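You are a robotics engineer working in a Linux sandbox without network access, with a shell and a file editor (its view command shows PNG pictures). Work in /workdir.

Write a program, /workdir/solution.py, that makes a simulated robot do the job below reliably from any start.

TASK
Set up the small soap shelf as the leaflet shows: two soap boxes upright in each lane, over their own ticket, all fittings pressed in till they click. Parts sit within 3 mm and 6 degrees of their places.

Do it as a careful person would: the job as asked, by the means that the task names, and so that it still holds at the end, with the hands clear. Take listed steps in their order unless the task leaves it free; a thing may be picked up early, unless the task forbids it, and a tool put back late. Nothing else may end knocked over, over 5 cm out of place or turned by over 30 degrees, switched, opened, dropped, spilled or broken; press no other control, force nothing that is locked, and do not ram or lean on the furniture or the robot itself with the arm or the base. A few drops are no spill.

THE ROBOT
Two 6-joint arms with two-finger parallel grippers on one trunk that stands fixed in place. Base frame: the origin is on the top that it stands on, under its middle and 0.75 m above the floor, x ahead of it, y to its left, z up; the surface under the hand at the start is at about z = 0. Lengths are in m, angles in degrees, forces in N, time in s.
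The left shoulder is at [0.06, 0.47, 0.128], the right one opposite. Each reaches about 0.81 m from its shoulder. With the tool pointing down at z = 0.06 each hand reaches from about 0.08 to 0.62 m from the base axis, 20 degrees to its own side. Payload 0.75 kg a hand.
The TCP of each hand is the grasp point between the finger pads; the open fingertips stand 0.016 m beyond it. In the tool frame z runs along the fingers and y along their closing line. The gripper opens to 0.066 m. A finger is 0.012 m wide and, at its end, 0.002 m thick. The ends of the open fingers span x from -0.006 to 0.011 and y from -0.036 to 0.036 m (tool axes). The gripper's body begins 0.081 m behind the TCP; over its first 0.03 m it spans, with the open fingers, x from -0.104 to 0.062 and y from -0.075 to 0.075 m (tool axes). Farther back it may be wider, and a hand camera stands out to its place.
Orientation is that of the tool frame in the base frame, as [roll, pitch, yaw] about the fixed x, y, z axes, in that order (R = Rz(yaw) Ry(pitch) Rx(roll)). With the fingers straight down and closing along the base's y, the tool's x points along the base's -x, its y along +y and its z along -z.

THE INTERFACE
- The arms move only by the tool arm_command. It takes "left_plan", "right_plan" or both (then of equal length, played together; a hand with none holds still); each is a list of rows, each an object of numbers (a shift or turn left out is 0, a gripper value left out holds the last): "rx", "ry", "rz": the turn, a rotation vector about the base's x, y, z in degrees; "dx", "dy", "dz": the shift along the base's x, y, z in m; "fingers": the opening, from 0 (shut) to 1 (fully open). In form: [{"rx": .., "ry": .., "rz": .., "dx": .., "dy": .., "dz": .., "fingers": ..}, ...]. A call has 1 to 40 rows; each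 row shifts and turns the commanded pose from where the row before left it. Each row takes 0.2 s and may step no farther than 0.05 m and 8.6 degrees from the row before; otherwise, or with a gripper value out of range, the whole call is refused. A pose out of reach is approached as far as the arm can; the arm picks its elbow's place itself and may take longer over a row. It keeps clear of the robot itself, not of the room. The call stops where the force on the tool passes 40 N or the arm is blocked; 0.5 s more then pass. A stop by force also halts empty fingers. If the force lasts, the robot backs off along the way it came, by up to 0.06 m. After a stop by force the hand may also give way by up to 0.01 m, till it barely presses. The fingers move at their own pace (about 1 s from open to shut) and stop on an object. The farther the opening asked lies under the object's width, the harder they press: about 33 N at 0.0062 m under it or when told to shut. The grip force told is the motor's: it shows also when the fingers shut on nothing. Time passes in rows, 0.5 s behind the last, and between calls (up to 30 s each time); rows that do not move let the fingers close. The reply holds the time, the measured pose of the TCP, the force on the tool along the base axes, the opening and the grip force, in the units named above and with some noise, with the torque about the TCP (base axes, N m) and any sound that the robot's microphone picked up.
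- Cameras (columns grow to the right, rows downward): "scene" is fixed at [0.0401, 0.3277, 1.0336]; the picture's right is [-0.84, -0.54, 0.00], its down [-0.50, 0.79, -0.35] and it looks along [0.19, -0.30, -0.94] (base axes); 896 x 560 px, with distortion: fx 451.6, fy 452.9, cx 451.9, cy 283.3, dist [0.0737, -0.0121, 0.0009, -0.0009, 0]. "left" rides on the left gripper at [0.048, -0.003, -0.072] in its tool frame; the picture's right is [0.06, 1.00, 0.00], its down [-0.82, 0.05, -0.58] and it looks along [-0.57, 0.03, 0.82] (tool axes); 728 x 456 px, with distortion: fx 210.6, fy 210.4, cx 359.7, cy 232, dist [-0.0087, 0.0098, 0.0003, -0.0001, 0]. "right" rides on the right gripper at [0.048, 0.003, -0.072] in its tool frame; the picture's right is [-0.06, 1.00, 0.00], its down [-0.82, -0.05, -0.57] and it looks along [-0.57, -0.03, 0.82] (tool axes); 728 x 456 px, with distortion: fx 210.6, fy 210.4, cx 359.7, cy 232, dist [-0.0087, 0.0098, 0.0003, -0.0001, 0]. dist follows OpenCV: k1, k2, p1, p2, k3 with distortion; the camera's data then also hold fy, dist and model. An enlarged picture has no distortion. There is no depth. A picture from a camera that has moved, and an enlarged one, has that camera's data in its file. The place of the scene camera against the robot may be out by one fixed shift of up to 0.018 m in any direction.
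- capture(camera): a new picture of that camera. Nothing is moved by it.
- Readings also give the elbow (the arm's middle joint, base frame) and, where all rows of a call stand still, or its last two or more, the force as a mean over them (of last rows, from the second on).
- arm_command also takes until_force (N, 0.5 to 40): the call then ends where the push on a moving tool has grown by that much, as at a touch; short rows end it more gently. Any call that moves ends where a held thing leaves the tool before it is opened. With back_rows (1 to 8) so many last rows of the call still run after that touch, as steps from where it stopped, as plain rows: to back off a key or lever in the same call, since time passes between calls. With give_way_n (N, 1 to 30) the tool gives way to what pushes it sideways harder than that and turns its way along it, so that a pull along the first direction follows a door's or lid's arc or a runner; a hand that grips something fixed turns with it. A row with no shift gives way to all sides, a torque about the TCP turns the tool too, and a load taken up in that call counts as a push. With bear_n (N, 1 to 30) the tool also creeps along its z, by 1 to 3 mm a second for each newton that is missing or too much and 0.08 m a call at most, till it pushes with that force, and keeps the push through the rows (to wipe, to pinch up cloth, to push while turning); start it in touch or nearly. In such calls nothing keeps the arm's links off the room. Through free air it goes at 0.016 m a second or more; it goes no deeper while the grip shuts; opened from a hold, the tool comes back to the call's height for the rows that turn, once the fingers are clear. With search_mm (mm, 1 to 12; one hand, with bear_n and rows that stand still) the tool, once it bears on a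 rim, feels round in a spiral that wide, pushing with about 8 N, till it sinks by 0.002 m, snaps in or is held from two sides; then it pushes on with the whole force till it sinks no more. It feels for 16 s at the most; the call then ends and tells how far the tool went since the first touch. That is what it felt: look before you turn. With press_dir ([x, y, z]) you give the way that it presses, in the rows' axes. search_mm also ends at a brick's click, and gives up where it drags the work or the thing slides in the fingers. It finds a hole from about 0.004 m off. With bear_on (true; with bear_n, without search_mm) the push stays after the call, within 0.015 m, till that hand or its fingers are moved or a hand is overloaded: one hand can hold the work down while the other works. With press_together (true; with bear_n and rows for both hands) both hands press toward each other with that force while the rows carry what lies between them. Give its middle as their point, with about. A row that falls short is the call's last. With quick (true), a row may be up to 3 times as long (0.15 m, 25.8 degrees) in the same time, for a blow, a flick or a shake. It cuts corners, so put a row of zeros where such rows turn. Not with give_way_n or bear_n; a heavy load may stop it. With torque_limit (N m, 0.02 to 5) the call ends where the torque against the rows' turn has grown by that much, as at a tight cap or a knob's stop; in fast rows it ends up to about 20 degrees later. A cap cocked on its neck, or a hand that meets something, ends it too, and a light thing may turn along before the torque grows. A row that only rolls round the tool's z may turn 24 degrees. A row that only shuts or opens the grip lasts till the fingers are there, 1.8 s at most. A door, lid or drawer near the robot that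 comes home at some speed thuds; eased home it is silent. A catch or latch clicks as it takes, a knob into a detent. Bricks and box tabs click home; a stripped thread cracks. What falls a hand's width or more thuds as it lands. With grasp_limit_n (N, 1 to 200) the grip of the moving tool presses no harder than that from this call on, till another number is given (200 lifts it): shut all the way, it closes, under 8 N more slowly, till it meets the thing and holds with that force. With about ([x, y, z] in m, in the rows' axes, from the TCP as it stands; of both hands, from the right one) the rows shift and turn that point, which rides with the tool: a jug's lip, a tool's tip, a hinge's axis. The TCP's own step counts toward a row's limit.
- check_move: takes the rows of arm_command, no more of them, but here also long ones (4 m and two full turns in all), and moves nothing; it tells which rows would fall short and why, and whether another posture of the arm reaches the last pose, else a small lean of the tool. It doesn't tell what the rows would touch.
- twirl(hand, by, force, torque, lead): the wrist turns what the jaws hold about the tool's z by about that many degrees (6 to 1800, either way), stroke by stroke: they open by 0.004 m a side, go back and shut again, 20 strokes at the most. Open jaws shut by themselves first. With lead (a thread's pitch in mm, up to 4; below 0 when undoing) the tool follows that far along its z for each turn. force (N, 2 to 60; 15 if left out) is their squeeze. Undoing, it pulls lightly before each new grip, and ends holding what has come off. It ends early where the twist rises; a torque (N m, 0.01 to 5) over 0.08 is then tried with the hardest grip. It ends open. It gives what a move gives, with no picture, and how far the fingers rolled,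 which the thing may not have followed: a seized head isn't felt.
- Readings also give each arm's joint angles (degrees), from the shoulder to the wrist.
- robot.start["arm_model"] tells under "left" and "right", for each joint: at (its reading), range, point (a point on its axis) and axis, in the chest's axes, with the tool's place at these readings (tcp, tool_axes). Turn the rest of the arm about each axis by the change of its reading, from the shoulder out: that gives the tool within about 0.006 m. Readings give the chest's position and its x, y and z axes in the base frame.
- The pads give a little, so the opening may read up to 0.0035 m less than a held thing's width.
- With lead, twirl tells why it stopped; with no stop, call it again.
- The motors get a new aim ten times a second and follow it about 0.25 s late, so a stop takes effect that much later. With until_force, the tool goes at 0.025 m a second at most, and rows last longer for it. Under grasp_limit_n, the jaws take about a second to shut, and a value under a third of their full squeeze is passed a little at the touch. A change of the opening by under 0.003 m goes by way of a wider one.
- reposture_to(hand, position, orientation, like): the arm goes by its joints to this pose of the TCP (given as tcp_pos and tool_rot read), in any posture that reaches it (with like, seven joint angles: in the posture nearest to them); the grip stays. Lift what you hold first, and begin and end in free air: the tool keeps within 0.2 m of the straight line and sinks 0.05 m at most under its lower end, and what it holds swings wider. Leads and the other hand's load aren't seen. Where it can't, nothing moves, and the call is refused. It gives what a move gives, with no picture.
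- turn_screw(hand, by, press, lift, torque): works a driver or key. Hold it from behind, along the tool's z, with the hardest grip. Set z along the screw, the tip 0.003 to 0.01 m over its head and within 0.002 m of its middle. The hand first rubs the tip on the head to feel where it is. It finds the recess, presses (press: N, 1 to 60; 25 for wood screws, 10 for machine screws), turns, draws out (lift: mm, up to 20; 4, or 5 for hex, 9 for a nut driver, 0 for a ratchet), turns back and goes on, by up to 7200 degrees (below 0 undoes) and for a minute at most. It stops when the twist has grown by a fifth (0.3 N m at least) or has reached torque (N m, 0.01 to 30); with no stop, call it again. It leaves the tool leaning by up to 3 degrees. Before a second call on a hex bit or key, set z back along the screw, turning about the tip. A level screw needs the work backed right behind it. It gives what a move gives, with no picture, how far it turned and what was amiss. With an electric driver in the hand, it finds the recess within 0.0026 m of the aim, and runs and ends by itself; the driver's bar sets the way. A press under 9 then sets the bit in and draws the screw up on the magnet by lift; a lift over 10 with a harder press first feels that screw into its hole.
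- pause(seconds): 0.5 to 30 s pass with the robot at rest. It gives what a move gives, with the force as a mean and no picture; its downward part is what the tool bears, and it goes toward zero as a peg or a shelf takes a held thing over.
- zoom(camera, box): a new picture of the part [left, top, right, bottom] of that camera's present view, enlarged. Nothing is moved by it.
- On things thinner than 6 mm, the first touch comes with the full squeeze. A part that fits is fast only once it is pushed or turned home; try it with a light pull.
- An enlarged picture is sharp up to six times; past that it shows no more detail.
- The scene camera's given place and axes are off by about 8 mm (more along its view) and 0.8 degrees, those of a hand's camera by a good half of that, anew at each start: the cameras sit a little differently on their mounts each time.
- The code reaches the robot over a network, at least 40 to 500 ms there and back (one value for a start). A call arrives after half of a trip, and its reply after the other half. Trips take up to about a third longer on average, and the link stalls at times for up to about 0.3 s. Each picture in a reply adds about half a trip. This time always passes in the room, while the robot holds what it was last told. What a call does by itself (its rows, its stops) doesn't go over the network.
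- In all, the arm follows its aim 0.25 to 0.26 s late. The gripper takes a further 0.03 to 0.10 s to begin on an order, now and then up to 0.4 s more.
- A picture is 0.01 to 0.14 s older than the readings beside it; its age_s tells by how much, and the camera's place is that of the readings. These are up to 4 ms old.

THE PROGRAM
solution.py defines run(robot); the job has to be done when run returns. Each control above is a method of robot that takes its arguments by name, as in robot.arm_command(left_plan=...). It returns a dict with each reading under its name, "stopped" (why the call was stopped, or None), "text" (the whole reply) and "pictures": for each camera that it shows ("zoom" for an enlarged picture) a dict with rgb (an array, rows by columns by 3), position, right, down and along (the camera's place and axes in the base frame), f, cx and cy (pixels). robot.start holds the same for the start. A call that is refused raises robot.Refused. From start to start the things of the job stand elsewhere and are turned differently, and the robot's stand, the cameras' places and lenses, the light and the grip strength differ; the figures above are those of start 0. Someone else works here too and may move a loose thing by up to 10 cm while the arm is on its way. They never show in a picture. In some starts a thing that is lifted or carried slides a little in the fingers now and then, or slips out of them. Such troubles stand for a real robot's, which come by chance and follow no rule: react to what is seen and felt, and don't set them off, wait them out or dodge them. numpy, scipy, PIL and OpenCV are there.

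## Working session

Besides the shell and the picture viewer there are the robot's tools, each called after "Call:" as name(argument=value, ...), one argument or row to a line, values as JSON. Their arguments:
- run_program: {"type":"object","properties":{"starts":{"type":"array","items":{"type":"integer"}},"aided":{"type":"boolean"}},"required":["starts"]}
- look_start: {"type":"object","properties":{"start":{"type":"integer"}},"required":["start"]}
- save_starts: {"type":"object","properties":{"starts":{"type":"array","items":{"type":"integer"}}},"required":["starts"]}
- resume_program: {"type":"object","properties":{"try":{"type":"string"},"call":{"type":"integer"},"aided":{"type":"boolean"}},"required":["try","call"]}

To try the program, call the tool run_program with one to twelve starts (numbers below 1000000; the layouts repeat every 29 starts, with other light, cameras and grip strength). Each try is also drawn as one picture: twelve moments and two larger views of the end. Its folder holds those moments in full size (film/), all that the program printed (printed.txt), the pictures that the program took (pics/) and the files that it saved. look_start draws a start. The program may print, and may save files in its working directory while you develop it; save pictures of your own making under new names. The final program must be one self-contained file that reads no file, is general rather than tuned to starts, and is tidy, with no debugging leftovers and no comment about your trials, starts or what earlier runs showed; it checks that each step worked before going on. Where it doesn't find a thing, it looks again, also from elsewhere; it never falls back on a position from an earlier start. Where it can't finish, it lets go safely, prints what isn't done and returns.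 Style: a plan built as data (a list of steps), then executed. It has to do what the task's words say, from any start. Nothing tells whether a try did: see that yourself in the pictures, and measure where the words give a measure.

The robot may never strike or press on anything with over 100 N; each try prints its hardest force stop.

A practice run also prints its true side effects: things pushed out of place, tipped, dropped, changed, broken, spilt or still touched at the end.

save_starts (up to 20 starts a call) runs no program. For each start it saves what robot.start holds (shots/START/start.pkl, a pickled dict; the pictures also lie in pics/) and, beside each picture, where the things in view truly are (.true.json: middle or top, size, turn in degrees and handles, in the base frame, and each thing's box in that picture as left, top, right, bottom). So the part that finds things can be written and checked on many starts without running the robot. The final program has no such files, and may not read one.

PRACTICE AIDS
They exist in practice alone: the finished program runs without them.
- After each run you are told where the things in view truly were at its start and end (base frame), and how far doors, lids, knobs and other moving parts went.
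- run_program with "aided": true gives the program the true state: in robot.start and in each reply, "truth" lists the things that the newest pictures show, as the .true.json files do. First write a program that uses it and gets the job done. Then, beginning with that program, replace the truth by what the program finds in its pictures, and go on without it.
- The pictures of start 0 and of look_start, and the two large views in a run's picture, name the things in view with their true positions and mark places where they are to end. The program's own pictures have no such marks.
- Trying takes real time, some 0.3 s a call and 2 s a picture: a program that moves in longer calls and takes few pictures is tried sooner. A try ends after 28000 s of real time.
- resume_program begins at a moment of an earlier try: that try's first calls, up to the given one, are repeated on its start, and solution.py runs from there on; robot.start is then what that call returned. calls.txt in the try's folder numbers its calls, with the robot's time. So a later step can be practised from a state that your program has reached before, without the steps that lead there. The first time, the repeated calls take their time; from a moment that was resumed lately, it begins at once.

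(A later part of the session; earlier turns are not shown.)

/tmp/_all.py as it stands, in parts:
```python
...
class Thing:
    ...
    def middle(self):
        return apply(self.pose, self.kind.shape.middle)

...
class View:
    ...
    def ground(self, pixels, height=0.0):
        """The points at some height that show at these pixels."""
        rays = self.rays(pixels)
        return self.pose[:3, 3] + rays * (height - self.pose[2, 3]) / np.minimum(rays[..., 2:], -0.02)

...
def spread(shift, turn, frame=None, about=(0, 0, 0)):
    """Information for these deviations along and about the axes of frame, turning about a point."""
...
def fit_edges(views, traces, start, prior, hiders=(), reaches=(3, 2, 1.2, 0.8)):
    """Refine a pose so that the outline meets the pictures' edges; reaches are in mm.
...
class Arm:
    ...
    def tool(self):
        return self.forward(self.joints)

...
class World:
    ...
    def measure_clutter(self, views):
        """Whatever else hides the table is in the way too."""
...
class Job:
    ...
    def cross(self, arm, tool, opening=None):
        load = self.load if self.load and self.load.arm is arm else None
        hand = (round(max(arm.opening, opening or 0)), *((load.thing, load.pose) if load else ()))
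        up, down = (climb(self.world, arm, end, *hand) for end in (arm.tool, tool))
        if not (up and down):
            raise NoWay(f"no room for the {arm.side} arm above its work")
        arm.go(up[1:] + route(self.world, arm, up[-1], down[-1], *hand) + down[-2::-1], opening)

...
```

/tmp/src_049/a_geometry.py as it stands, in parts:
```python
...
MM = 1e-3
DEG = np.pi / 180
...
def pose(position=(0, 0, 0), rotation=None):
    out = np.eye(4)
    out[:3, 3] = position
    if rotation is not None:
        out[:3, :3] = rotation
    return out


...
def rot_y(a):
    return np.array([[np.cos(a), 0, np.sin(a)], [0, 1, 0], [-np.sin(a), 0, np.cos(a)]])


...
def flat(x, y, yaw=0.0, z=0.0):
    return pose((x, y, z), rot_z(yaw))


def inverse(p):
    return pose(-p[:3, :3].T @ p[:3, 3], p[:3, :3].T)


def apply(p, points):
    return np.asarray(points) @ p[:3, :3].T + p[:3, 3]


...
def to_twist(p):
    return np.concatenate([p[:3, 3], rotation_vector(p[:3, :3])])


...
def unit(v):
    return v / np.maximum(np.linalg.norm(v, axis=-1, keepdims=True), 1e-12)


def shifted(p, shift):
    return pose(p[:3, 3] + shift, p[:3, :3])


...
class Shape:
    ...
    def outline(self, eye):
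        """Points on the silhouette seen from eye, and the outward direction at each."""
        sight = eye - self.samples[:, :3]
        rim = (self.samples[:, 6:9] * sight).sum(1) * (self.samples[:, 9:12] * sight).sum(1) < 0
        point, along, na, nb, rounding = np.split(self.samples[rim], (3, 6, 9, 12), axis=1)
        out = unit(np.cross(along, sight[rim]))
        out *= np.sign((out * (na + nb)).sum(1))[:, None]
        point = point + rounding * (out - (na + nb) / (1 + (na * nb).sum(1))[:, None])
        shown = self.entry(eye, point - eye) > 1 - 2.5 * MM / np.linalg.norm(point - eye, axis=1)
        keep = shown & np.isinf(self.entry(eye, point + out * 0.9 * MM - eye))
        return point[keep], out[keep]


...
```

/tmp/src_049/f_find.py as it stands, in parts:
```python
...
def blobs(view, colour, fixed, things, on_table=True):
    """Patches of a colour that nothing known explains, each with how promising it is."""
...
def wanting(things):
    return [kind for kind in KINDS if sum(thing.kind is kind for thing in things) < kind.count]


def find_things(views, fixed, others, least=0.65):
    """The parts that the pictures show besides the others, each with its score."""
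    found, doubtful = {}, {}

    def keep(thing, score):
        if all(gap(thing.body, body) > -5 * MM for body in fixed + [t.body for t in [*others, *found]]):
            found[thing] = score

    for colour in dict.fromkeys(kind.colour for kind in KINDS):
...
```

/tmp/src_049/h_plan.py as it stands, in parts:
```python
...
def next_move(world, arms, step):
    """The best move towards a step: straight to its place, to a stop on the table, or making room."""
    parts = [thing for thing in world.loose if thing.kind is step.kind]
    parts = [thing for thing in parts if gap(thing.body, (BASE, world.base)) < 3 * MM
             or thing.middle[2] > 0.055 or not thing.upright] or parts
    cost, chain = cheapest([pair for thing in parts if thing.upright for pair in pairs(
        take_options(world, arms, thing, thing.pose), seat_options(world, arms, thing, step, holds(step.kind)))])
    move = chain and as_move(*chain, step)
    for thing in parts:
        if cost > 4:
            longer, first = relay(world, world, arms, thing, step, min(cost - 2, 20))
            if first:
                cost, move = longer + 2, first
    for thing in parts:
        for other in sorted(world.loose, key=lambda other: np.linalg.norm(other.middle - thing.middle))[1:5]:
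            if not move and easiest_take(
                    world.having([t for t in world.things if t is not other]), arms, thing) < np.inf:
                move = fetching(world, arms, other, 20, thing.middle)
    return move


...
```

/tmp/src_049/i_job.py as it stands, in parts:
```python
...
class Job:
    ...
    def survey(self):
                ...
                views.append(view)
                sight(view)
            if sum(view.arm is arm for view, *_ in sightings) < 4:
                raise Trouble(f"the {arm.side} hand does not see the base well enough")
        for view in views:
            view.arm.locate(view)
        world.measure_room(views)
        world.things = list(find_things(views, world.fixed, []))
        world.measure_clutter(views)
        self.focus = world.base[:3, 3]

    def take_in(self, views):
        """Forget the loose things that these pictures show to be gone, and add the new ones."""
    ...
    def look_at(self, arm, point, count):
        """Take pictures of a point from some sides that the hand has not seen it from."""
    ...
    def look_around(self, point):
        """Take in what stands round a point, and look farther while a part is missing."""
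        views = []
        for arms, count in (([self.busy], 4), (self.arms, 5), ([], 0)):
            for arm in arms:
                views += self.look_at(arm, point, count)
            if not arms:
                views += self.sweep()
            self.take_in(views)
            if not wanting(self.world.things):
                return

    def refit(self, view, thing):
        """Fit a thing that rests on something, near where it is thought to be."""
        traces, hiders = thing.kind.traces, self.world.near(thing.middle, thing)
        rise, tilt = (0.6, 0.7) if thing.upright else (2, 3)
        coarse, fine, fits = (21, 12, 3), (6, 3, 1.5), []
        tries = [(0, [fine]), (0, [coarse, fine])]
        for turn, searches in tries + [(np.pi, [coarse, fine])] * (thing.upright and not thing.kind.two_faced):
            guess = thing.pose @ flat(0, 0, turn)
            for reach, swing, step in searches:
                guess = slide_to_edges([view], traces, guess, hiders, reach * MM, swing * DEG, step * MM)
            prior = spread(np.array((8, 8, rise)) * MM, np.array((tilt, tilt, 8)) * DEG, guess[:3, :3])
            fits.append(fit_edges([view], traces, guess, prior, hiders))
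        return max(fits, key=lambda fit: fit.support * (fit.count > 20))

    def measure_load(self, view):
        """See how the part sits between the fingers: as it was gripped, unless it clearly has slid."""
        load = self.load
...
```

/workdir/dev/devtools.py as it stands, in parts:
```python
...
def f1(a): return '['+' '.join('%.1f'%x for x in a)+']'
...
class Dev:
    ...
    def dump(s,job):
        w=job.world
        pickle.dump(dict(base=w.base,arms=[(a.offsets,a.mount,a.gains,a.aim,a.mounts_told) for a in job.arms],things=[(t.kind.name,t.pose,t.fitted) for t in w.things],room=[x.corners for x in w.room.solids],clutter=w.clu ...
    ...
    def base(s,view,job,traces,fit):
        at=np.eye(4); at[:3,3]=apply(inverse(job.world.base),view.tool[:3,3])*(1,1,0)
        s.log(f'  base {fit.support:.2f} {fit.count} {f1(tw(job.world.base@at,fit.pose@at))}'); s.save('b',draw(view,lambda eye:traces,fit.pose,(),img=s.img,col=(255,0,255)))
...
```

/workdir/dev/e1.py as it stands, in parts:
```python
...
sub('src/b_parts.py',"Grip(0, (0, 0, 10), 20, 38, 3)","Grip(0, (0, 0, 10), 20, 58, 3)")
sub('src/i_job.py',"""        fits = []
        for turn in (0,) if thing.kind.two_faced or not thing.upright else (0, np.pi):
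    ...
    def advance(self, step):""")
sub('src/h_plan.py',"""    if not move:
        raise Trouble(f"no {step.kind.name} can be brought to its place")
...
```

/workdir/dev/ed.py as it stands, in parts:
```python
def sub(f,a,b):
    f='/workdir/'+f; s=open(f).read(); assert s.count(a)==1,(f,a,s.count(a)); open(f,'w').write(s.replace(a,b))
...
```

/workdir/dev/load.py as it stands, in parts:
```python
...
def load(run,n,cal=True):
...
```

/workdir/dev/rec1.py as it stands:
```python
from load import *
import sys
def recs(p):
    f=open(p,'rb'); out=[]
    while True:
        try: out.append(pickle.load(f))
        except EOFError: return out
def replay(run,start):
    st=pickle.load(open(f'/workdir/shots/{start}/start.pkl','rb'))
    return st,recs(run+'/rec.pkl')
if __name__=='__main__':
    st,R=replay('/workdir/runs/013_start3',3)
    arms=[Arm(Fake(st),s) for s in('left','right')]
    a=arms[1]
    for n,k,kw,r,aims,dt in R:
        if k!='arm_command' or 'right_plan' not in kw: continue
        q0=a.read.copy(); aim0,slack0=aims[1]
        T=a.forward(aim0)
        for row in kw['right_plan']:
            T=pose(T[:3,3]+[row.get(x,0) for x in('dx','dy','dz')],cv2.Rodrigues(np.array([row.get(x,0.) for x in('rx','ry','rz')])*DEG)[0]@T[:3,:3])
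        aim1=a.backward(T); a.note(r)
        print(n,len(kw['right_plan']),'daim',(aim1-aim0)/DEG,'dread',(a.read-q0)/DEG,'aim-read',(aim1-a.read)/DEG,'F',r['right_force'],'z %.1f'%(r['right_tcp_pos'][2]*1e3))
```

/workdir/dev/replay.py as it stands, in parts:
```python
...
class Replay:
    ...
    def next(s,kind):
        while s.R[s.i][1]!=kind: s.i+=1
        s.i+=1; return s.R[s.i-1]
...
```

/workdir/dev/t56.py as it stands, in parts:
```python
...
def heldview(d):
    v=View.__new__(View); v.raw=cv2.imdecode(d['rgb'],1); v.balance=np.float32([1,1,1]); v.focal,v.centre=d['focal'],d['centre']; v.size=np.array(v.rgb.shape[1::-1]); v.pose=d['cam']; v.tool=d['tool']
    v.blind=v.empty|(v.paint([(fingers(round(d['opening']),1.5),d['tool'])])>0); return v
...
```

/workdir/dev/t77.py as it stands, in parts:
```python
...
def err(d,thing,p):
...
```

```bash
cd /workdir/dev; python3 - <<'E'
from ed import *
sub('src/f_find.py','def find_things(views, fixed, others, least=0.65):','def find_things(views, fixed, others, least=0.62):')
sub('src/i_job.py','''        world.measure_clutter(views)
        self.focus = world.base[:3, 3]
''','''        world.measure_clutter(views)
        self.search(views)
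        self.focus = world.base[:3, 3]
''')
sub('src/i_job.py','''            self.take_in(views)
            if not wanting(self.world.things):
                return

''','''            self.take_in(views)
            self.search(views)
            if not wanting(self.world.things):
                return

    def search(self, views):
        """Look closely at the places where the colour of a missing part shows in some pictures."""
        world, visited = self.world, []
        for _ in range(3):
            patches = [patch for kind in wanting(world.things) for view in views
                       for patch in blobs(view, kind.colour, world.fixed, world.things)]
            spots = (view.ground(centre, 0.02) for _, view, _, centre in sorted(patches, key=lambda p: -p[0]))
            spot = next((at for at in spots if all(np.linalg.norm(at - other) > 0.06 for other in visited)), None)
            if spot is None:
                return
            visited.append(spot)
            views += self.look_at(min(self.arms, key=lambda arm: np.linalg.norm(arm.shoulder - spot)), spot, 4)
            self.take_in(views)

''')
sub('src/h_plan.py','''    parts = [thing for thing in world.loose if thing.kind is step.kind]
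    parts = [thing for thing in parts if gap(thing.body, (BASE, world.base)) < 3 * MM
             or thing.middle[2] > 0.055 or not thing.upright] or parts
''','''    parts = [thing for thing in world.loose if thing.kind is step.kind]
    parts = [thing for thing in parts if gap(thing.body, (BASE, world.base)) < 3 * MM
             or thing.middle[2] > 0.055 or not thing.upright] or parts
''')
E
grep -n "self.busy" ../src/i_job.py
```

```text
30:        self.busy = self.arms[0]    # the arm that worked last
140:        for arms, count in (([self.busy], 4), (self.arms, 5), ([], 0)):
238:        self.busy, self.focus, self.attempt = arm, thing.middle, move.take[-1:]
403:        arm = self.busy
460:        views = list(self.look_at(self.busy, self.world.base[:3, 3], 3))
```

```bash
cd /workdir/dev; python3 - <<'E'
from ed import *
sub('src/a_geometry.py','''        rim = (self.samples[:, 6:9] * sight).sum(1) * (self.samples[:, 9:12] * sight).sum(1) < 0
''','''        rim = (self.samples[:, 6:9] * sight).sum(1) * (self.samples[:, 9:12] * sight).sum(1) < 0
        broadside = np.linalg.norm(np.cross(self.samples[:, 3:6], unit(sight)), axis=1)
        rim &= np.arange(len(rim)) * 0.618 % 1 < 1.25 * broadside       # fewer on edges that are seen end-on
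''')
E
cat > t103.py <<'E'
from t82 import *
def setup(f):
    d=pickle.load(open(f,'rb')); v=heldview(d); run=os.path.dirname(f); n=int(f.split('held')[-1][:-4])
    st=max(k for k in (int(s.split('state')[-1][:-4]) for s in glob.glob(run+'/state*.pkl')) if k<=n)
    S=pickle.load(open(f'{run}/state{st}.pkl','rb')); hid=[Thing(KIND[k],p,ft) for k,p,ft in S['things'] if ft]
    first=n==min(k for k in (int(s.split('held')[-1][:-4]) for s in glob.glob(run+'/held*.pkl')) if k>st)
    return d,v,[h for h in hid if np.linalg.norm(h.middle-v.tool[:3,3])<.3],first
def rel(v,held,p):
    t=to_twist(pose(-TIPS)@inverse(v.tool)@p@inverse(held)@pose(TIPS)); return t/[MM,MM,MM,DEG,DEG,DEG]
def tru(d,K,p):
    T=d['truth']
    if not T: return None
    T=T['things'] if isinstance(T,dict) else T
    e=err(d,Thing(K,p),p)
    if e is None: return None
    tb=[flat(*t['centre'][:2],t['yaw']*DEG) for t in T if 'base' in t['name']][0]; m=apply(tb@inverse(d['base'])@p,K.shape.middle)
    t=min([t for t in T if K.name.split()[-1] in t['name']],key=lambda t:np.linalg.norm(m-t['centre']))
    return np.r_[e,t['tilt']-np.degrees(np.arccos(min(1,p[2,2])))]
def one(f):
    try: d,v,hid,first=setup(f)
    except Exception as e: return
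    if 'grip' not in d: return
    K=KIND[d['kind']]; held=d['pose']; g=[g for g in K.grips if g.axis==d['grip'][0]][0]; down=unit(v.tool[2,:3]*(-1,0,-1))*MM
    def fit_from(h,slide,turn,reaches=(3,2,1.2,.8)):
        prior=spread(np.array((slide,.7,slide))*MM,np.array((1.5,turn,1.5))*DEG,h[:3,:3],apply(inverse(h),TIPS))
        ft=fit_edges([v],K.traces,v.tool@h,prior,hid,reaches); return ft.support,ft.count,rel(v,held,ft.pose),tru(d,K,ft.pose),ft.pose
    tight=fit_from(shifted(held,down*2),2.5,2) if g.width>10 else fit_from(held,.9,2)
    wide=[fit_from(pose(TIPS+down*far,rot_y(t*DEG))@pose(-TIPS)@held,4,8,(4,3,2,1.2,.8)) for far,t in [(2,0),(9,0),(-5,0)]+[(3,s*t) for t in(12,25,40,60,88) for s in(1,-1)]]
    return dict(f=f,kind=d['kind'].split()[-1],grip=d['grip'],first=first,tight=tight,wide=wide,asis=tru(d,K,v.tool@held),down=down/MM)
if __name__=='__main__':
    with Pool(2) as p: R=[r for r in p.map(one,sorted(glob.glob('../runs/*/held*.pkl')),10) if r]
    pickle.dump(R,open('/tmp/held3.pkl','wb')); print(len(R))
E
(time python3 t103.py) > /tmp/t103.log 2>&1 &
sleep 400; cat /tmp/t103.log
```

```text
1435

real	2m46.230s
user	5m22.425s
sys	0m1.962s
```

```bash
cd /workdir/dev; cat > t104.py <<'E'
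from w import *
R=pickle.load(open('/tmp/held3.pkl','rb'))
merit=lambda f:f[1]*(1.7-.7/max(f[0],.01))
fs=lambda f:'%.2f %3d m%3.0f x%5.1f z%5.1f r%4.0f'%(f[0],f[1],merit(f),f[2][0],f[2][2],f[2][4])+(' E'+f1(f[3]) if f[3] is not None else '')
if __name__=='__main__':
  for k in('box','divider','fence','stop','ticket','flag'):
    S=[r for r in R if r['kind']==k]; s=np.array([r['tight'][0] for r in S]); print(k,len(S),'support pct',np.percentile(s,[1,5,25,50]),'count',np.percentile([r['tight'][1] for r in S],[1,5,25,50]))
  for k in sys.argv[1:]:
    for r in R:
        if r['kind']!=k: continue
        t=r['tight']; b=max(r['wide'],key=merit); far=np.linalg.norm((b[2]-t[2])[[0,2]])>2.5 or abs(b[2][4]-t[2][4])>4
        bad=t[3] is not None and (np.linalg.norm(t[3][:3])>2.8 or abs(t[3][3])>4)
        if (far and merit(b)>merit(t)+.1*b[1]) or bad or t[0]<.55: print(r['f'][8:-4].replace('start','').replace('held',''),'F' if r['first'] else '-',r['grip'][0],'|',fs(t),'|',fs(b))
E
python3 t104.py box
```

```text
box 441 support pct [0.44 0.73 0.89 0.93] count [42.4 67.  82.  90. ]
divider 274 support pct [0.33 0.69 0.81 0.87] count [ 23.11  66.3   90.   102.  ]
fence 179 support pct [0.6  0.67 0.78 0.83] count [34.56 37.   43.   46.  ]
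stop 234 support pct [0.27 0.73 0.92 0.96] count [23.65 51.   76.25 86.  ]
ticket 225 support pct [0.54 0.65 0.87 0.98] count [13.72 34.2  43.   46.  ]
flag 82 support pct [0.3  0.4  0.59 0.73] count [15.81 27.05 35.25 43.  ]
017_4/262 F 1 | 0.91 107 m100 x  1.0 z -1.2 r  -1 E[2.3 1.1 3.6 0.8] | 0.93 107 m101 x  1.1 z -1.4 r  -1 E[2.2 1.1 3.5 0.7]
017_4/399 F 1 | 0.94 103 m 99 x  0.1 z -1.9 r  -0 E[2.1 3.1 0.6 0.4] | 0.95 104 m100 x  0.2 z -1.9 r  -0 E[2.1 3.2 0.6 0.6]
018_3/217 F 1 | 0.92  93 m 87 x  0.4 z  0.2 r   0 E[1.4 -0.6 0.3 -0.1] | 0.99  99 m 98 x  1.5 z -2.6 r  -4 E[0.0 -0.6 -1.7 2.3]
018_3/282 F 1 | 0.99 117 m116 x  0.2 z -0.7 r   0 E[-3.7 -0.4 1.8 -0.4] | 0.99 118 m117 x  0.2 z -0.8 r   0 E[-3.6 -0.4 1.7 -0.4]
018_6/254 F 1 | 0.98 112 m111 x -0.3 z  0.3 r  -0 E[-3.4 0.5 -0.1 0.3] | 0.98 112 m111 x -0.3 z  0.3 r  -0 E[-3.4 0.5 -0.1 0.3]
018_6/338 F 1 | 0.97 100 m 98 x -0.0 z  0.1 r  -0 E[-3.5 0.3 -0.4 0.7] | 1.00 103 m103 x -0.0 z -0.0 r   0 E[-3.4 0.3 -0.5 0.5]
018_6/379 F 1 | 0.96 100 m 97 x  0.7 z  0.0 r   1 E[-2.7 2.2 0.5 0.8] | 0.95  99 m 96 x  0.7 z  0.1 r   1 E[-2.7 2.1 0.5 1.0]
018_7/445 F 1 | 0.84  70 m 61 x -0.4 z -0.4 r   0 E[-0.4 0.4 0.8 0.1] | 0.90  76 m 70 x  1.0 z -2.7 r  -5 E[0.7 0.4 -0.8 -0.8]
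019_16/343 - 1 | 0.97 115 m113 x  0.8 z  9.5 r   1 E[0.1 -3.0 -0.4 0.1] | 0.99 118 m117 x  0.4 z  9.7 r   1 E[-0.1 -3.0 -0.1 -0.3]
019_16/346 - 1 | 1.00 118 m118 x -0.0 z  0.8 r  -0 E[0.2 -3.2 0.9 0.6] | 1.00 119 m119 x -0.1 z  1.0 r  -0 E[0.1 -3.2 1.1 0.6]
019_17/271 F 1 | 0.96 114 m110 x  0.8 z  4.4 r   0 E[0.9 -0.2 3.0 -0.7] | 0.97 116 m114 x  0.7 z  4.7 r   0 E[0.8 -0.2 3.3 -0.7]
025_9/340 F 2 | 0.99 100 m 99 x -0.6 z  0.0 r   0 E[0.8 1.7 2.6 -0.3] | 0.99 100 m 99 x -0.6 z -0.0 r   0 E[0.8 1.6 2.6 -0.3]
025_9/357 F 1 | 0.99 102 m101 x  0.6 z -0.6 r  -0 E[1.1 -0.2 0.8 178.2] | 0.99 102 m101 x  0.6 z -0.7 r  -0 E[1.1 -0.2 0.7 178.2]
025_9/375 F 1 | 0.96 107 m104 x  0.0 z  0.3 r   0 E[0.1 0.4 0.5 179.6] | 0.97 108 m106 x  0.0 z  0.2 r   0 E[0.2 0.4 0.4 179.6]
027_16/403 F 2 | 1.00 127 m127 x  0.7 z  0.2 r   0 E[-0.6 2.6 -1.2 0.0] | 1.00 127 m127 x  0.7 z  0.1 r   0 E[-0.7 2.6 -1.2 0.0]
030_12/241 - 1 | 0.31  34 m-18 x  3.5 z  3.8 r  -1 E[-8.5 0.5 6.5 34.0] | 1.00  92 m 92 x -1.6 z -1.2 r -34 E[-1.6 0.6 0.1 1.6]
030_12/244 - 1 | 0.53  51 m 19 x -0.1 z  0.1 r  -1 E[-4.3 0.9 0.1 21.0] | 0.99  90 m 89 x -2.8 z  0.4 r -21 E[-1.5 0.8 0.6 0.6]
030_12/247 - 1 | 0.84  79 m 68 x -0.4 z  0.4 r  -1 E[-1.6 -2.0 1.3 5.4] | 0.95  87 m 84 x -0.3 z -0.6 r  -7 E[-0.7 -2.2 0.2 0.0]
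030_12/260 - 1 | 0.49  47 m 13 x -5.5 z  2.2 r  -0 E[-0.7 -1.4 8.2 33.3] | 0.98  99 m 98 x -0.2 z -1.8 r -35 E[-1.4 -1.4 -0.4 -0.7]
030_13/322 F 1 | 1.00 108 m108 x  1.0 z  1.1 r  -0 E[2.3 -0.5 1.6 0.5] | 1.00 109 m109 x  1.0 z  1.0 r  -0 E[2.3 -0.5 1.6 0.5]
030_13/364 F 1 | 0.54  53 m 21 x -1.0 z  1.6 r   1 E[0.8 -3.3 3.4 8.9] | 0.54  53 m 21 x -1.0 z  1.6 r   1 E[0.8 -3.4 3.4 8.8]
032_11/336 F 1 | 0.58  72 m 36 x  0.4 z  2.2 r  -0 E[0.1 3.9 1.1 12.1] | 0.59  74 m 38 x  0.5 z  2.2 r  -0 E[0.1 4.0 1.1 12.1]
037_36/247 - 1 | 0.47  52 m 11 x -0.0 z  0.9 r  -4 E[2.0 -1.1 2.3 4.5] | 0.98 106 m105 x -0.8 z -0.5 r  -8 E[0.9 -1.1 0.9 0.1]
037_36/353 F 1 | 0.76  88 m 68 x  0.2 z  2.9 r  -0 E[0.1 2.7 0.3 6.5] | 0.78  92 m 74 x  0.0 z  3.6 r  -1 E[0.0 2.7 1.0 6.4]
037_40/306 F 1 | 0.68  81 m 54 x -0.8 z  1.7 r  -0 E[-0.3 5.0 0.6 10.2] | 0.68  82 m 55 x -0.7 z  1.1 r  -0 E[-0.2 4.8 -0.0 10.3]
037_42/308 F 1 | 0.97 108 m106 x  0.4 z  1.8 r  -0 E[2.9 -0.5 1.4 -0.4] | 0.98 109 m108 x  0.4 z  1.8 r  -0 E[2.9 -0.5 1.4 -0.4]
037_42/342 - 1 | 0.42  35 m  1 x  0.7 z -1.1 r  -1 E[-2.9 -1.2 0.7 4.6] | 0.94  76 m 72 x -0.4 z -2.9 r  -6 E[-1.2 -1.0 -0.9 3.0]
037_42/345 - 1 | 0.89  88 m 80 x -1.6 z  2.6 r  -3 E[0.2 -2.7 1.3 0.4] | 0.93  91 m 86 x -2.1 z  3.2 r  -4 E[0.6 -2.8 2.0 -0.7]
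037_42/364 F 1 | 0.73  61 m 45 x  0.4 z -1.4 r  -0 E[1.4 0.9 4.7 0.3] | 0.99  81 m 80 x  2.6 z -3.4 r  -1 E[-0.1 1.0 2.1 0.2]
037_47/231 F 1 | 0.46  52 m 10 x  2.8 z  1.1 r   1 E[1.4 0.3 6.8 -1.0] | 0.81  87 m 73 x  4.1 z -5.5 r   0 E[0.0 -0.8 0.3 -0.2]
037_47/241 - 1 | 0.41  43 m -1 x  0.9 z  2.0 r  -1 E[-1.6 0.7 3.6 8.3] | 0.98 100 m 99 x -1.3 z -1.0 r  -9 E[0.5 0.4 1.4 0.9]
037_47/378 F 1 | 0.65  81 m 51 x -0.1 z  2.0 r  -0 E[0.3 4.7 -0.5 13.6] | 0.66  81 m 52 x -0.0 z  1.6 r  -0 E[0.3 4.6 -0.9 13.4]
037_48/307 F 1 | 0.74  84 m 63 x  0.8 z -0.4 r  -0 E[1.1 1.1 3.0 6.1] | 0.76  87 m 67 x  0.9 z -0.9 r  -0 E[1.2 0.9 2.5 5.6]
043_47/377 F 1 | 0.69  84 m 58 x  0.0 z  2.6 r   0 E[0.7 3.8 0.1 11.3] | 0.70  85 m 60 x  0.1 z  2.3 r   0 E[0.8 3.7 -0.2 11.1]
043_59/335 F 1 | 0.63  57 m 34 x  0.5 z  5.4 r  -0 E[-0.0 -2.2 -5.3 0.8] | 0.99  93 m 92 x  0.1 z 11.0 r  -0 E[0.4 -1.3 0.3 0.3]
043_61/246 F 1 | 0.98 111 m110 x  1.1 z  5.2 r  -1 E[2.8 -0.1 1.2 0.0] | 0.98 111 m110 x  1.1 z  5.3 r  -1 E[2.9 -0.1 1.2 -0.0]
043_61/369 F 1 | 0.73  67 m 50 x  0.8 z  6.8 r  -0 E[-0.5 -0.2 -2.6 0.9] | 0.97  92 m 90 x  1.5 z  9.7 r  -2 E[-0.1 -0.4 0.3 0.3]
043_62/271 F 1 | 0.98  90 m 89 x  0.8 z -0.5 r  -0 E[-2.5 -1.4 1.8 -1.4] | 0.98  90 m 89 x  0.9 z -0.6 r   0 E[-2.4 -1.4 1.7 -1.4]
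043_62/332 F 1 | 0.99 107 m106 x  0.6 z  1.1 r  -0 E[1.4 -2.7 0.2 0.2] | 0.99 107 m106 x  0.6 z  1.1 r  -0 E[1.4 -2.7 0.2 0.2]
043_62/355 F 1 | 0.95 104 m100 x -0.2 z  4.7 r   1 E[2.2 2.8 1.4 -0.4] | 0.95 104 m100 x -0.3 z  5.0 r   1 E[2.2 2.9 1.6 -0.1]
043_62/358 - 1 | 0.96 107 m104 x  0.3 z  6.4 r   1 E[1.2 3.6 2.2 0.4] | 0.96 107 m104 x  0.3 z  6.4 r   1 E[1.2 3.6 2.2 0.4]
043_62/361 - 1 | 0.95 106 m102 x -0.1 z  0.5 r  -0 E[1.6 2.7 1.7 0.9] | 0.95 107 m103 x -0.1 z  0.6 r  -0 E[1.6 2.7 1.8 0.9]
043_62/408 F 1 | 0.93 100 m 95 x -0.0 z  1.1 r  -0 E[1.8 2.5 1.7 -1.3] | 0.93 100 m 95 x -0.0 z  1.1 r  -0 E[1.8 2.5 1.7 -1.3]
043_63/352 F 1 | 0.94 107 m102 x  0.3 z  0.9 r  -1 E[1.3 -0.6 2.6 -0.1] | 0.95 108 m104 x  0.3 z  0.9 r  -0 E[1.3 -0.6 2.6 -0.1]
043_63/486 F 1 | 0.99  89 m 88 x  0.9 z  3.1 r   0 E[-1.8 -0.4 2.6 -0.1] | 1.00  90 m 90 x  0.9 z  3.4 r  -0 E[-1.7 -0.3 2.8 -0.1]
043_64/272 F 1 | 0.97  91 m 89 x  0.4 z  1.5 r  -0 E[-4.6 -2.2 1.0 -0.3] | 0.97  91 m 89 x  0.4 z  1.5 r  -0 E[-4.5 -2.2 1.0 -0.3]
043_64/357 F 1 | 0.98 103 m102 x  0.6 z  0.5 r  -0 E[-5.7 -2.9 1.2 -1.0] | 0.98 104 m103 x  0.6 z  0.6 r  -0 E[-5.7 -3.0 1.3 -0.8]
043_64/406 F 1 | 0.86  83 m 73 x -0.1 z  0.9 r   0 E[-0.2 -5.7 0.2 -1.2] | 0.86  83 m 73 x -0.1 z  0.8 r   0 E[-0.2 -5.7 0.1 -1.2]
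043_64/461 F 1 | 0.88  83 m 75 x  0.3 z  0.4 r  -0 E[-0.6 -3.1 0.7 1.0] | 0.90  84 m 78 x  0.3 z  0.3 r  -0 E[-0.6 -3.1 0.6 1.0]
047_65/370 F 1 | 0.69  74 m 51 x  0.2 z  1.1 r  -0 E[-1.4 5.0 0.1 10.5] | 0.71  76 m 54 x  0.2 z  1.0 r  -0 E[-1.4 5.0 -0.0 10.5]
047_69/324 F 1 | 0.82  87 m 74 x -1.8 z  3.2 r  -1 E[0.5 3.4 1.0 6.8] | 0.85  90 m 79 x -1.9 z  3.5 r  -2 E[0.3 3.4 1.2 6.0]
047_70/220 F 1 | 0.99 108 m107 x -0.6 z  1.6 r  -0 E[-1.8 -2.4 0.5 0.8] | 1.00 109 m109 x -0.6 z  1.7 r  -0 E[-1.8 -2.4 0.6 0.8]
047_71/329 - 1 | 0.97 110 m108 x -0.1 z  0.3 r  -0 E[2.3 -0.9 1.3 -0.5] | 0.98 111 m110 x -0.1 z  0.4 r  -0 E[2.3 -0.9 1.4 -0.5]
047_72/344 F 1 | 1.00  97 m 97 x -0.1 z  0.5 r  -0 E[-1.8 1.2 2.6 0.5] | 0.97 107 m105 x  0.1 z  0.1 r   0 E[-2.0 1.2 2.2 0.4]
049_28/364 - 1 | 0.83  70 m 60 x  0.2 z -2.4 r   0 | 0.89  76 m 70 x -2.4 z  2.8 r -13
049_28/370 - 1 | 0.71  58 m 41 x  0.2 z -2.4 r   0 | 0.87  72 m 64 x -3.2 z  3.1 r -15
049_28/380 - 1 | 0.44  48 m  5 x -0.1 z -0.6 r   0 | 0.97  89 m 87 x -5.0 z  1.4 r -40
049_28/386 - 1 | 0.37  40 m -8 x  1.0 z -2.9 r   1 | 0.97  89 m 87 x -4.4 z  0.7 r -36
049_28/392 - 1 | 0.46  49 m  8 x  1.1 z -2.8 r   1 | 0.51  54 m 18 x  1.4 z -3.5 r   2
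049_28/398 - 1 | 0.57  62 m 30 x  0.3 z -0.6 r   0 | 0.89  85 m 78 x -6.7 z  5.2 r -22
049_28/404 - 1 | 0.53  57 m 22 x -0.1 z  0.7 r   0 | 0.55  59 m 25 x -0.1 z  0.6 r   0
049_28/410 - 1 | 0.65  69 m 43 x -0.4 z  0.5 r  -0 | 1.00  98 m 98 x -5.1 z  5.3 r -13
```

```bash
cd /workdir/dev; for a in "047_start65 370" "047_start69 324" "037_start40 306" "043_start47 377"; do set -- $a; awk -v c=$2 '/^#/{if(buf!="" && $3>c && !done){print buf; done=1}; buf=$0; next}{buf=buf"\n"$0}' ../runs/$1/log.txt | cut -c1-170 | head -22; echo; done
```

```text
#14 call 359 t=670 the olive box at 0, 13.5 mm on the base right final from [503.9 -409.6 25.9] tips (0, 0, 38) slant 5/13
  seen 0.91 161 [-1.0 -0.4 0.0 -0.1 -0.0 -0.3] | true-mine [-1.1 -0.6 0.0] yaw -0.5 tilt 0 vs 0.1
    at [-0.8 -0.7 1.4] [-0.1 -0.0 0.4] F [-0.9 1.0 2.3] 
    at [0.4 0.9 -0.3] [0.2 0.1 -0.1] F [-0.0 1.8 1.6] 
    at [0.8 -0.4 0.4] [0.1 0.1 -0.3] F [-0.3 2.0 1.7] 
  gripped 32.4 of 30 F 33.4
  TROUBLE at call 366: the olive box sits askew between the fingers; open 32.4 tips [502.1 -410.2 38.1]
  held 0.72 78 [-0.2 -0.2 -1.1 0.5 -0.1 -0.4] open 31.3 | true-mine [-1.4 5.0 0.1] yaw -0.1 tilt 11 vs 0.4
    at [1.2 0.5 -0.9] [-0.0 -0.0 -0.3] F [-0.0 0.7 1.3] 
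    at [1.1 0.4 -0.2] [-0.2 -0.1 -0.1] F [0.3 0.5 1.4] 
    at [0.1 1.1 1.7] [-0.1 -0.0 0.1] F [0.1 -0.7 16.8] 
    at [0.1 1.1 1.7] [-0.1 -0.0 0.1] F [0.1 -0.7 16.8] 
    at [-0.5 1.2 1.5] [-0.0 0.0 0.2] F [-0.5 -0.0 8.1] 
    at [-0.8 1.3 1.5] [-0.1 0.1 0.1] F [-0.7 0.5 0.2] released

#12 call 313 t=589 the lavender box at -84, 13.5 mm on the base right RELAY to [180.0 100.0 0.0] from [510.1 -370.6 25.9] tips (0, 0, 40) slant 20/20
  seen 0.76 159 [-0.9 0.1 -0.3 0.5 -0.2 0.4] | true-mine [1.0 1.2 0.3] yaw -0.2 tilt 0 vs 0.5
    at [1.1 0.9 1.2] [-0.0 -0.2 -0.1] F [-0.4 2.2 2.0] 
    at [-1.0 -0.2 0.6] [0.1 0.1 -0.1] F [-0.4 2.2 1.7] 
    at [-1.0 -0.8 -0.2] [0.2 0.1 0.2] F [-0.4 1.9 2.6] 
  gripped 32.4 of 30 F 33.3
  TROUBLE at call 320: the lavender box sits askew between the fingers; open 32.4 tips [508.0 -370.1 39.2]
  held 0.80 85 [1.4 0.2 -3.6 0.6 -1.1 -0.1] open 30.4 | true-mine [0.5 3.4 1.0] yaw -0.7 tilt 8 vs 1.2
    at [0.3 -0.5 0.1] [0.2 0.1 0.1] F [-1.9 0.3 0.9] 
    at [1.2 0.9 -2.7] [-0.4 -0.3 -0.1] F [-2.0 0.7 1.8] 
    at [-0.8 0.9 1.1] [0.2 0.2 -0.1] F [0.6 1.0 3.0] 
    at [-0.8 0.6 0.8] [0.3 0.3 0.2] F [-5.1 2.3 5.9] 
    at [-0.7 0.6 0.7] [0.3 0.3 0.3] F [-1.2 1.0 3.8] 
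    at [-0.6 0.6 0.9] [0.2 0.2 0.3] F [-0.0 -0.4 -0.3] released

#12 call 295 t=574 the lavender box at -84, 13.5 mm on the base right RELAY to [180.0 60.0 0.0] from [509.9 -371.7 25.9] tips (0, 0, 40) slant 5/5
  seen 0.72 152 [-0.7 0.1 -0.4 0.2 0.1 0.2] | true-mine [0.2 1.8 0.4] yaw 0.0 tilt 0 vs 0.2
    at [-0.3 -0.9 1.4] [-0.0 0.1 -0.1] F [-0.4 1.2 1.3] 
    at [-0.6 0.2 -0.3] [0.1 0.1 -0.1] F [-0.1 1.9 2.5] 
    at [-1.3 -0.1 -0.1] [0.2 0.1 0.0] F [0.4 1.8 2.3] 
  gripped 32.1 of 30 F 32.9
  TROUBLE at call 302: the lavender box sits askew between the fingers; open 32.1 tips [508.9 -370.6 38.9]
  held 0.75 134 [1.0 1.0 -0.2 1.2 -1.3 0.7] open 31.1 | true-mine [0.0 4.2 -0.9] yaw -1.4 tilt 11 vs 2.0
    at [1.3 0.5 1.3] [0.2 -0.0 0.1] F [-2.3 0.5 1.9] 
    at [0.4 0.8 1.4] [0.1 -0.1 -0.0] F [0.2 0.5 1.0] 
    at [-1.3 0.8 3.3] [0.1 0.3 -0.2] F [-1.0 -0.1 6.9] 
    at [-1.7 1.4 2.9] [-0.0 0.4 -0.3] F [-0.7 -0.2 8.8] 
    at [-1.9 1.7 2.7] [0.1 0.8 -0.3] F [-6.2 2.2 15.3] 
    at [-2.0 1.7 2.6] [0.2 0.9 -0.4] F [-7.9 1.9 15.7] 
    at [-1.5 1.6 2.7] [0.2 0.8 -0.3] F [6.1 -2.2 2.3] 
    at [-2.0 1.8 3.5] [0.1 0.9 -0.3] F [5.4 -0.9 -1.8] released

#15 call 366 t=772 the orange box at 84, 13.5 mm on the base right final from [581.1 -275.5 25.9] tips (0, 0, 38) slant 0/12
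  seen 0.78 163 [0.4 1.4 -0.4 0.3 -0.1 0.5] | true-mine [0.7 -1.5 0.4] yaw -0.1 tilt 0 vs 0.3
    at [0.6 0.0 1.4] [-0.1 -0.1 0.2] F [-0.7 2.0 2.4] 
    at [0.7 1.0 0.7] [-0.1 -0.1 -0.1] F [-0.6 1.9 1.8] 
    at [1.2 0.1 -1.5] [0.0 0.0 -0.1] F [-0.7 2.4 2.2] 
  gripped 32.9 of 30 F 23.5
  TROUBLE at call 373: the orange box sits askew between the fingers; open 32.9 tips [580.4 -277.5 35.7]
  held 0.66 121 [-0.4 2.0 -1.0 3.0 0.3 0.1] open 31.8 | true-mine [0.8 2.8 -1.5] yaw 0.1 tilt 12 vs 2.8
    at [0.7 0.0 0.5] [0.1 -0.1 0.1] F [-0.5 1.1 2.3] 
    at [0.3 -0.3 0.0] [0.1 -0.1 0.1] F [-0.8 0.0 1.9] 
    at [-1.8 -0.1 2.1] [0.1 0.3 -0.1] F [-1.0 -4.0 12.5] 
    at [-2.4 -0.4 1.2] [0.0 0.7 -0.3] F [-2.3 -3.8 13.4] 
    at [-2.5 -0.5 0.8] [-0.0 0.8 -0.3] F [-3.0 -1.1 10.1] 
    at [-2.4 -0.2 0.7] [-0.0 0.8 -0.4] F [-0.7 -0.3 0.0] released
```

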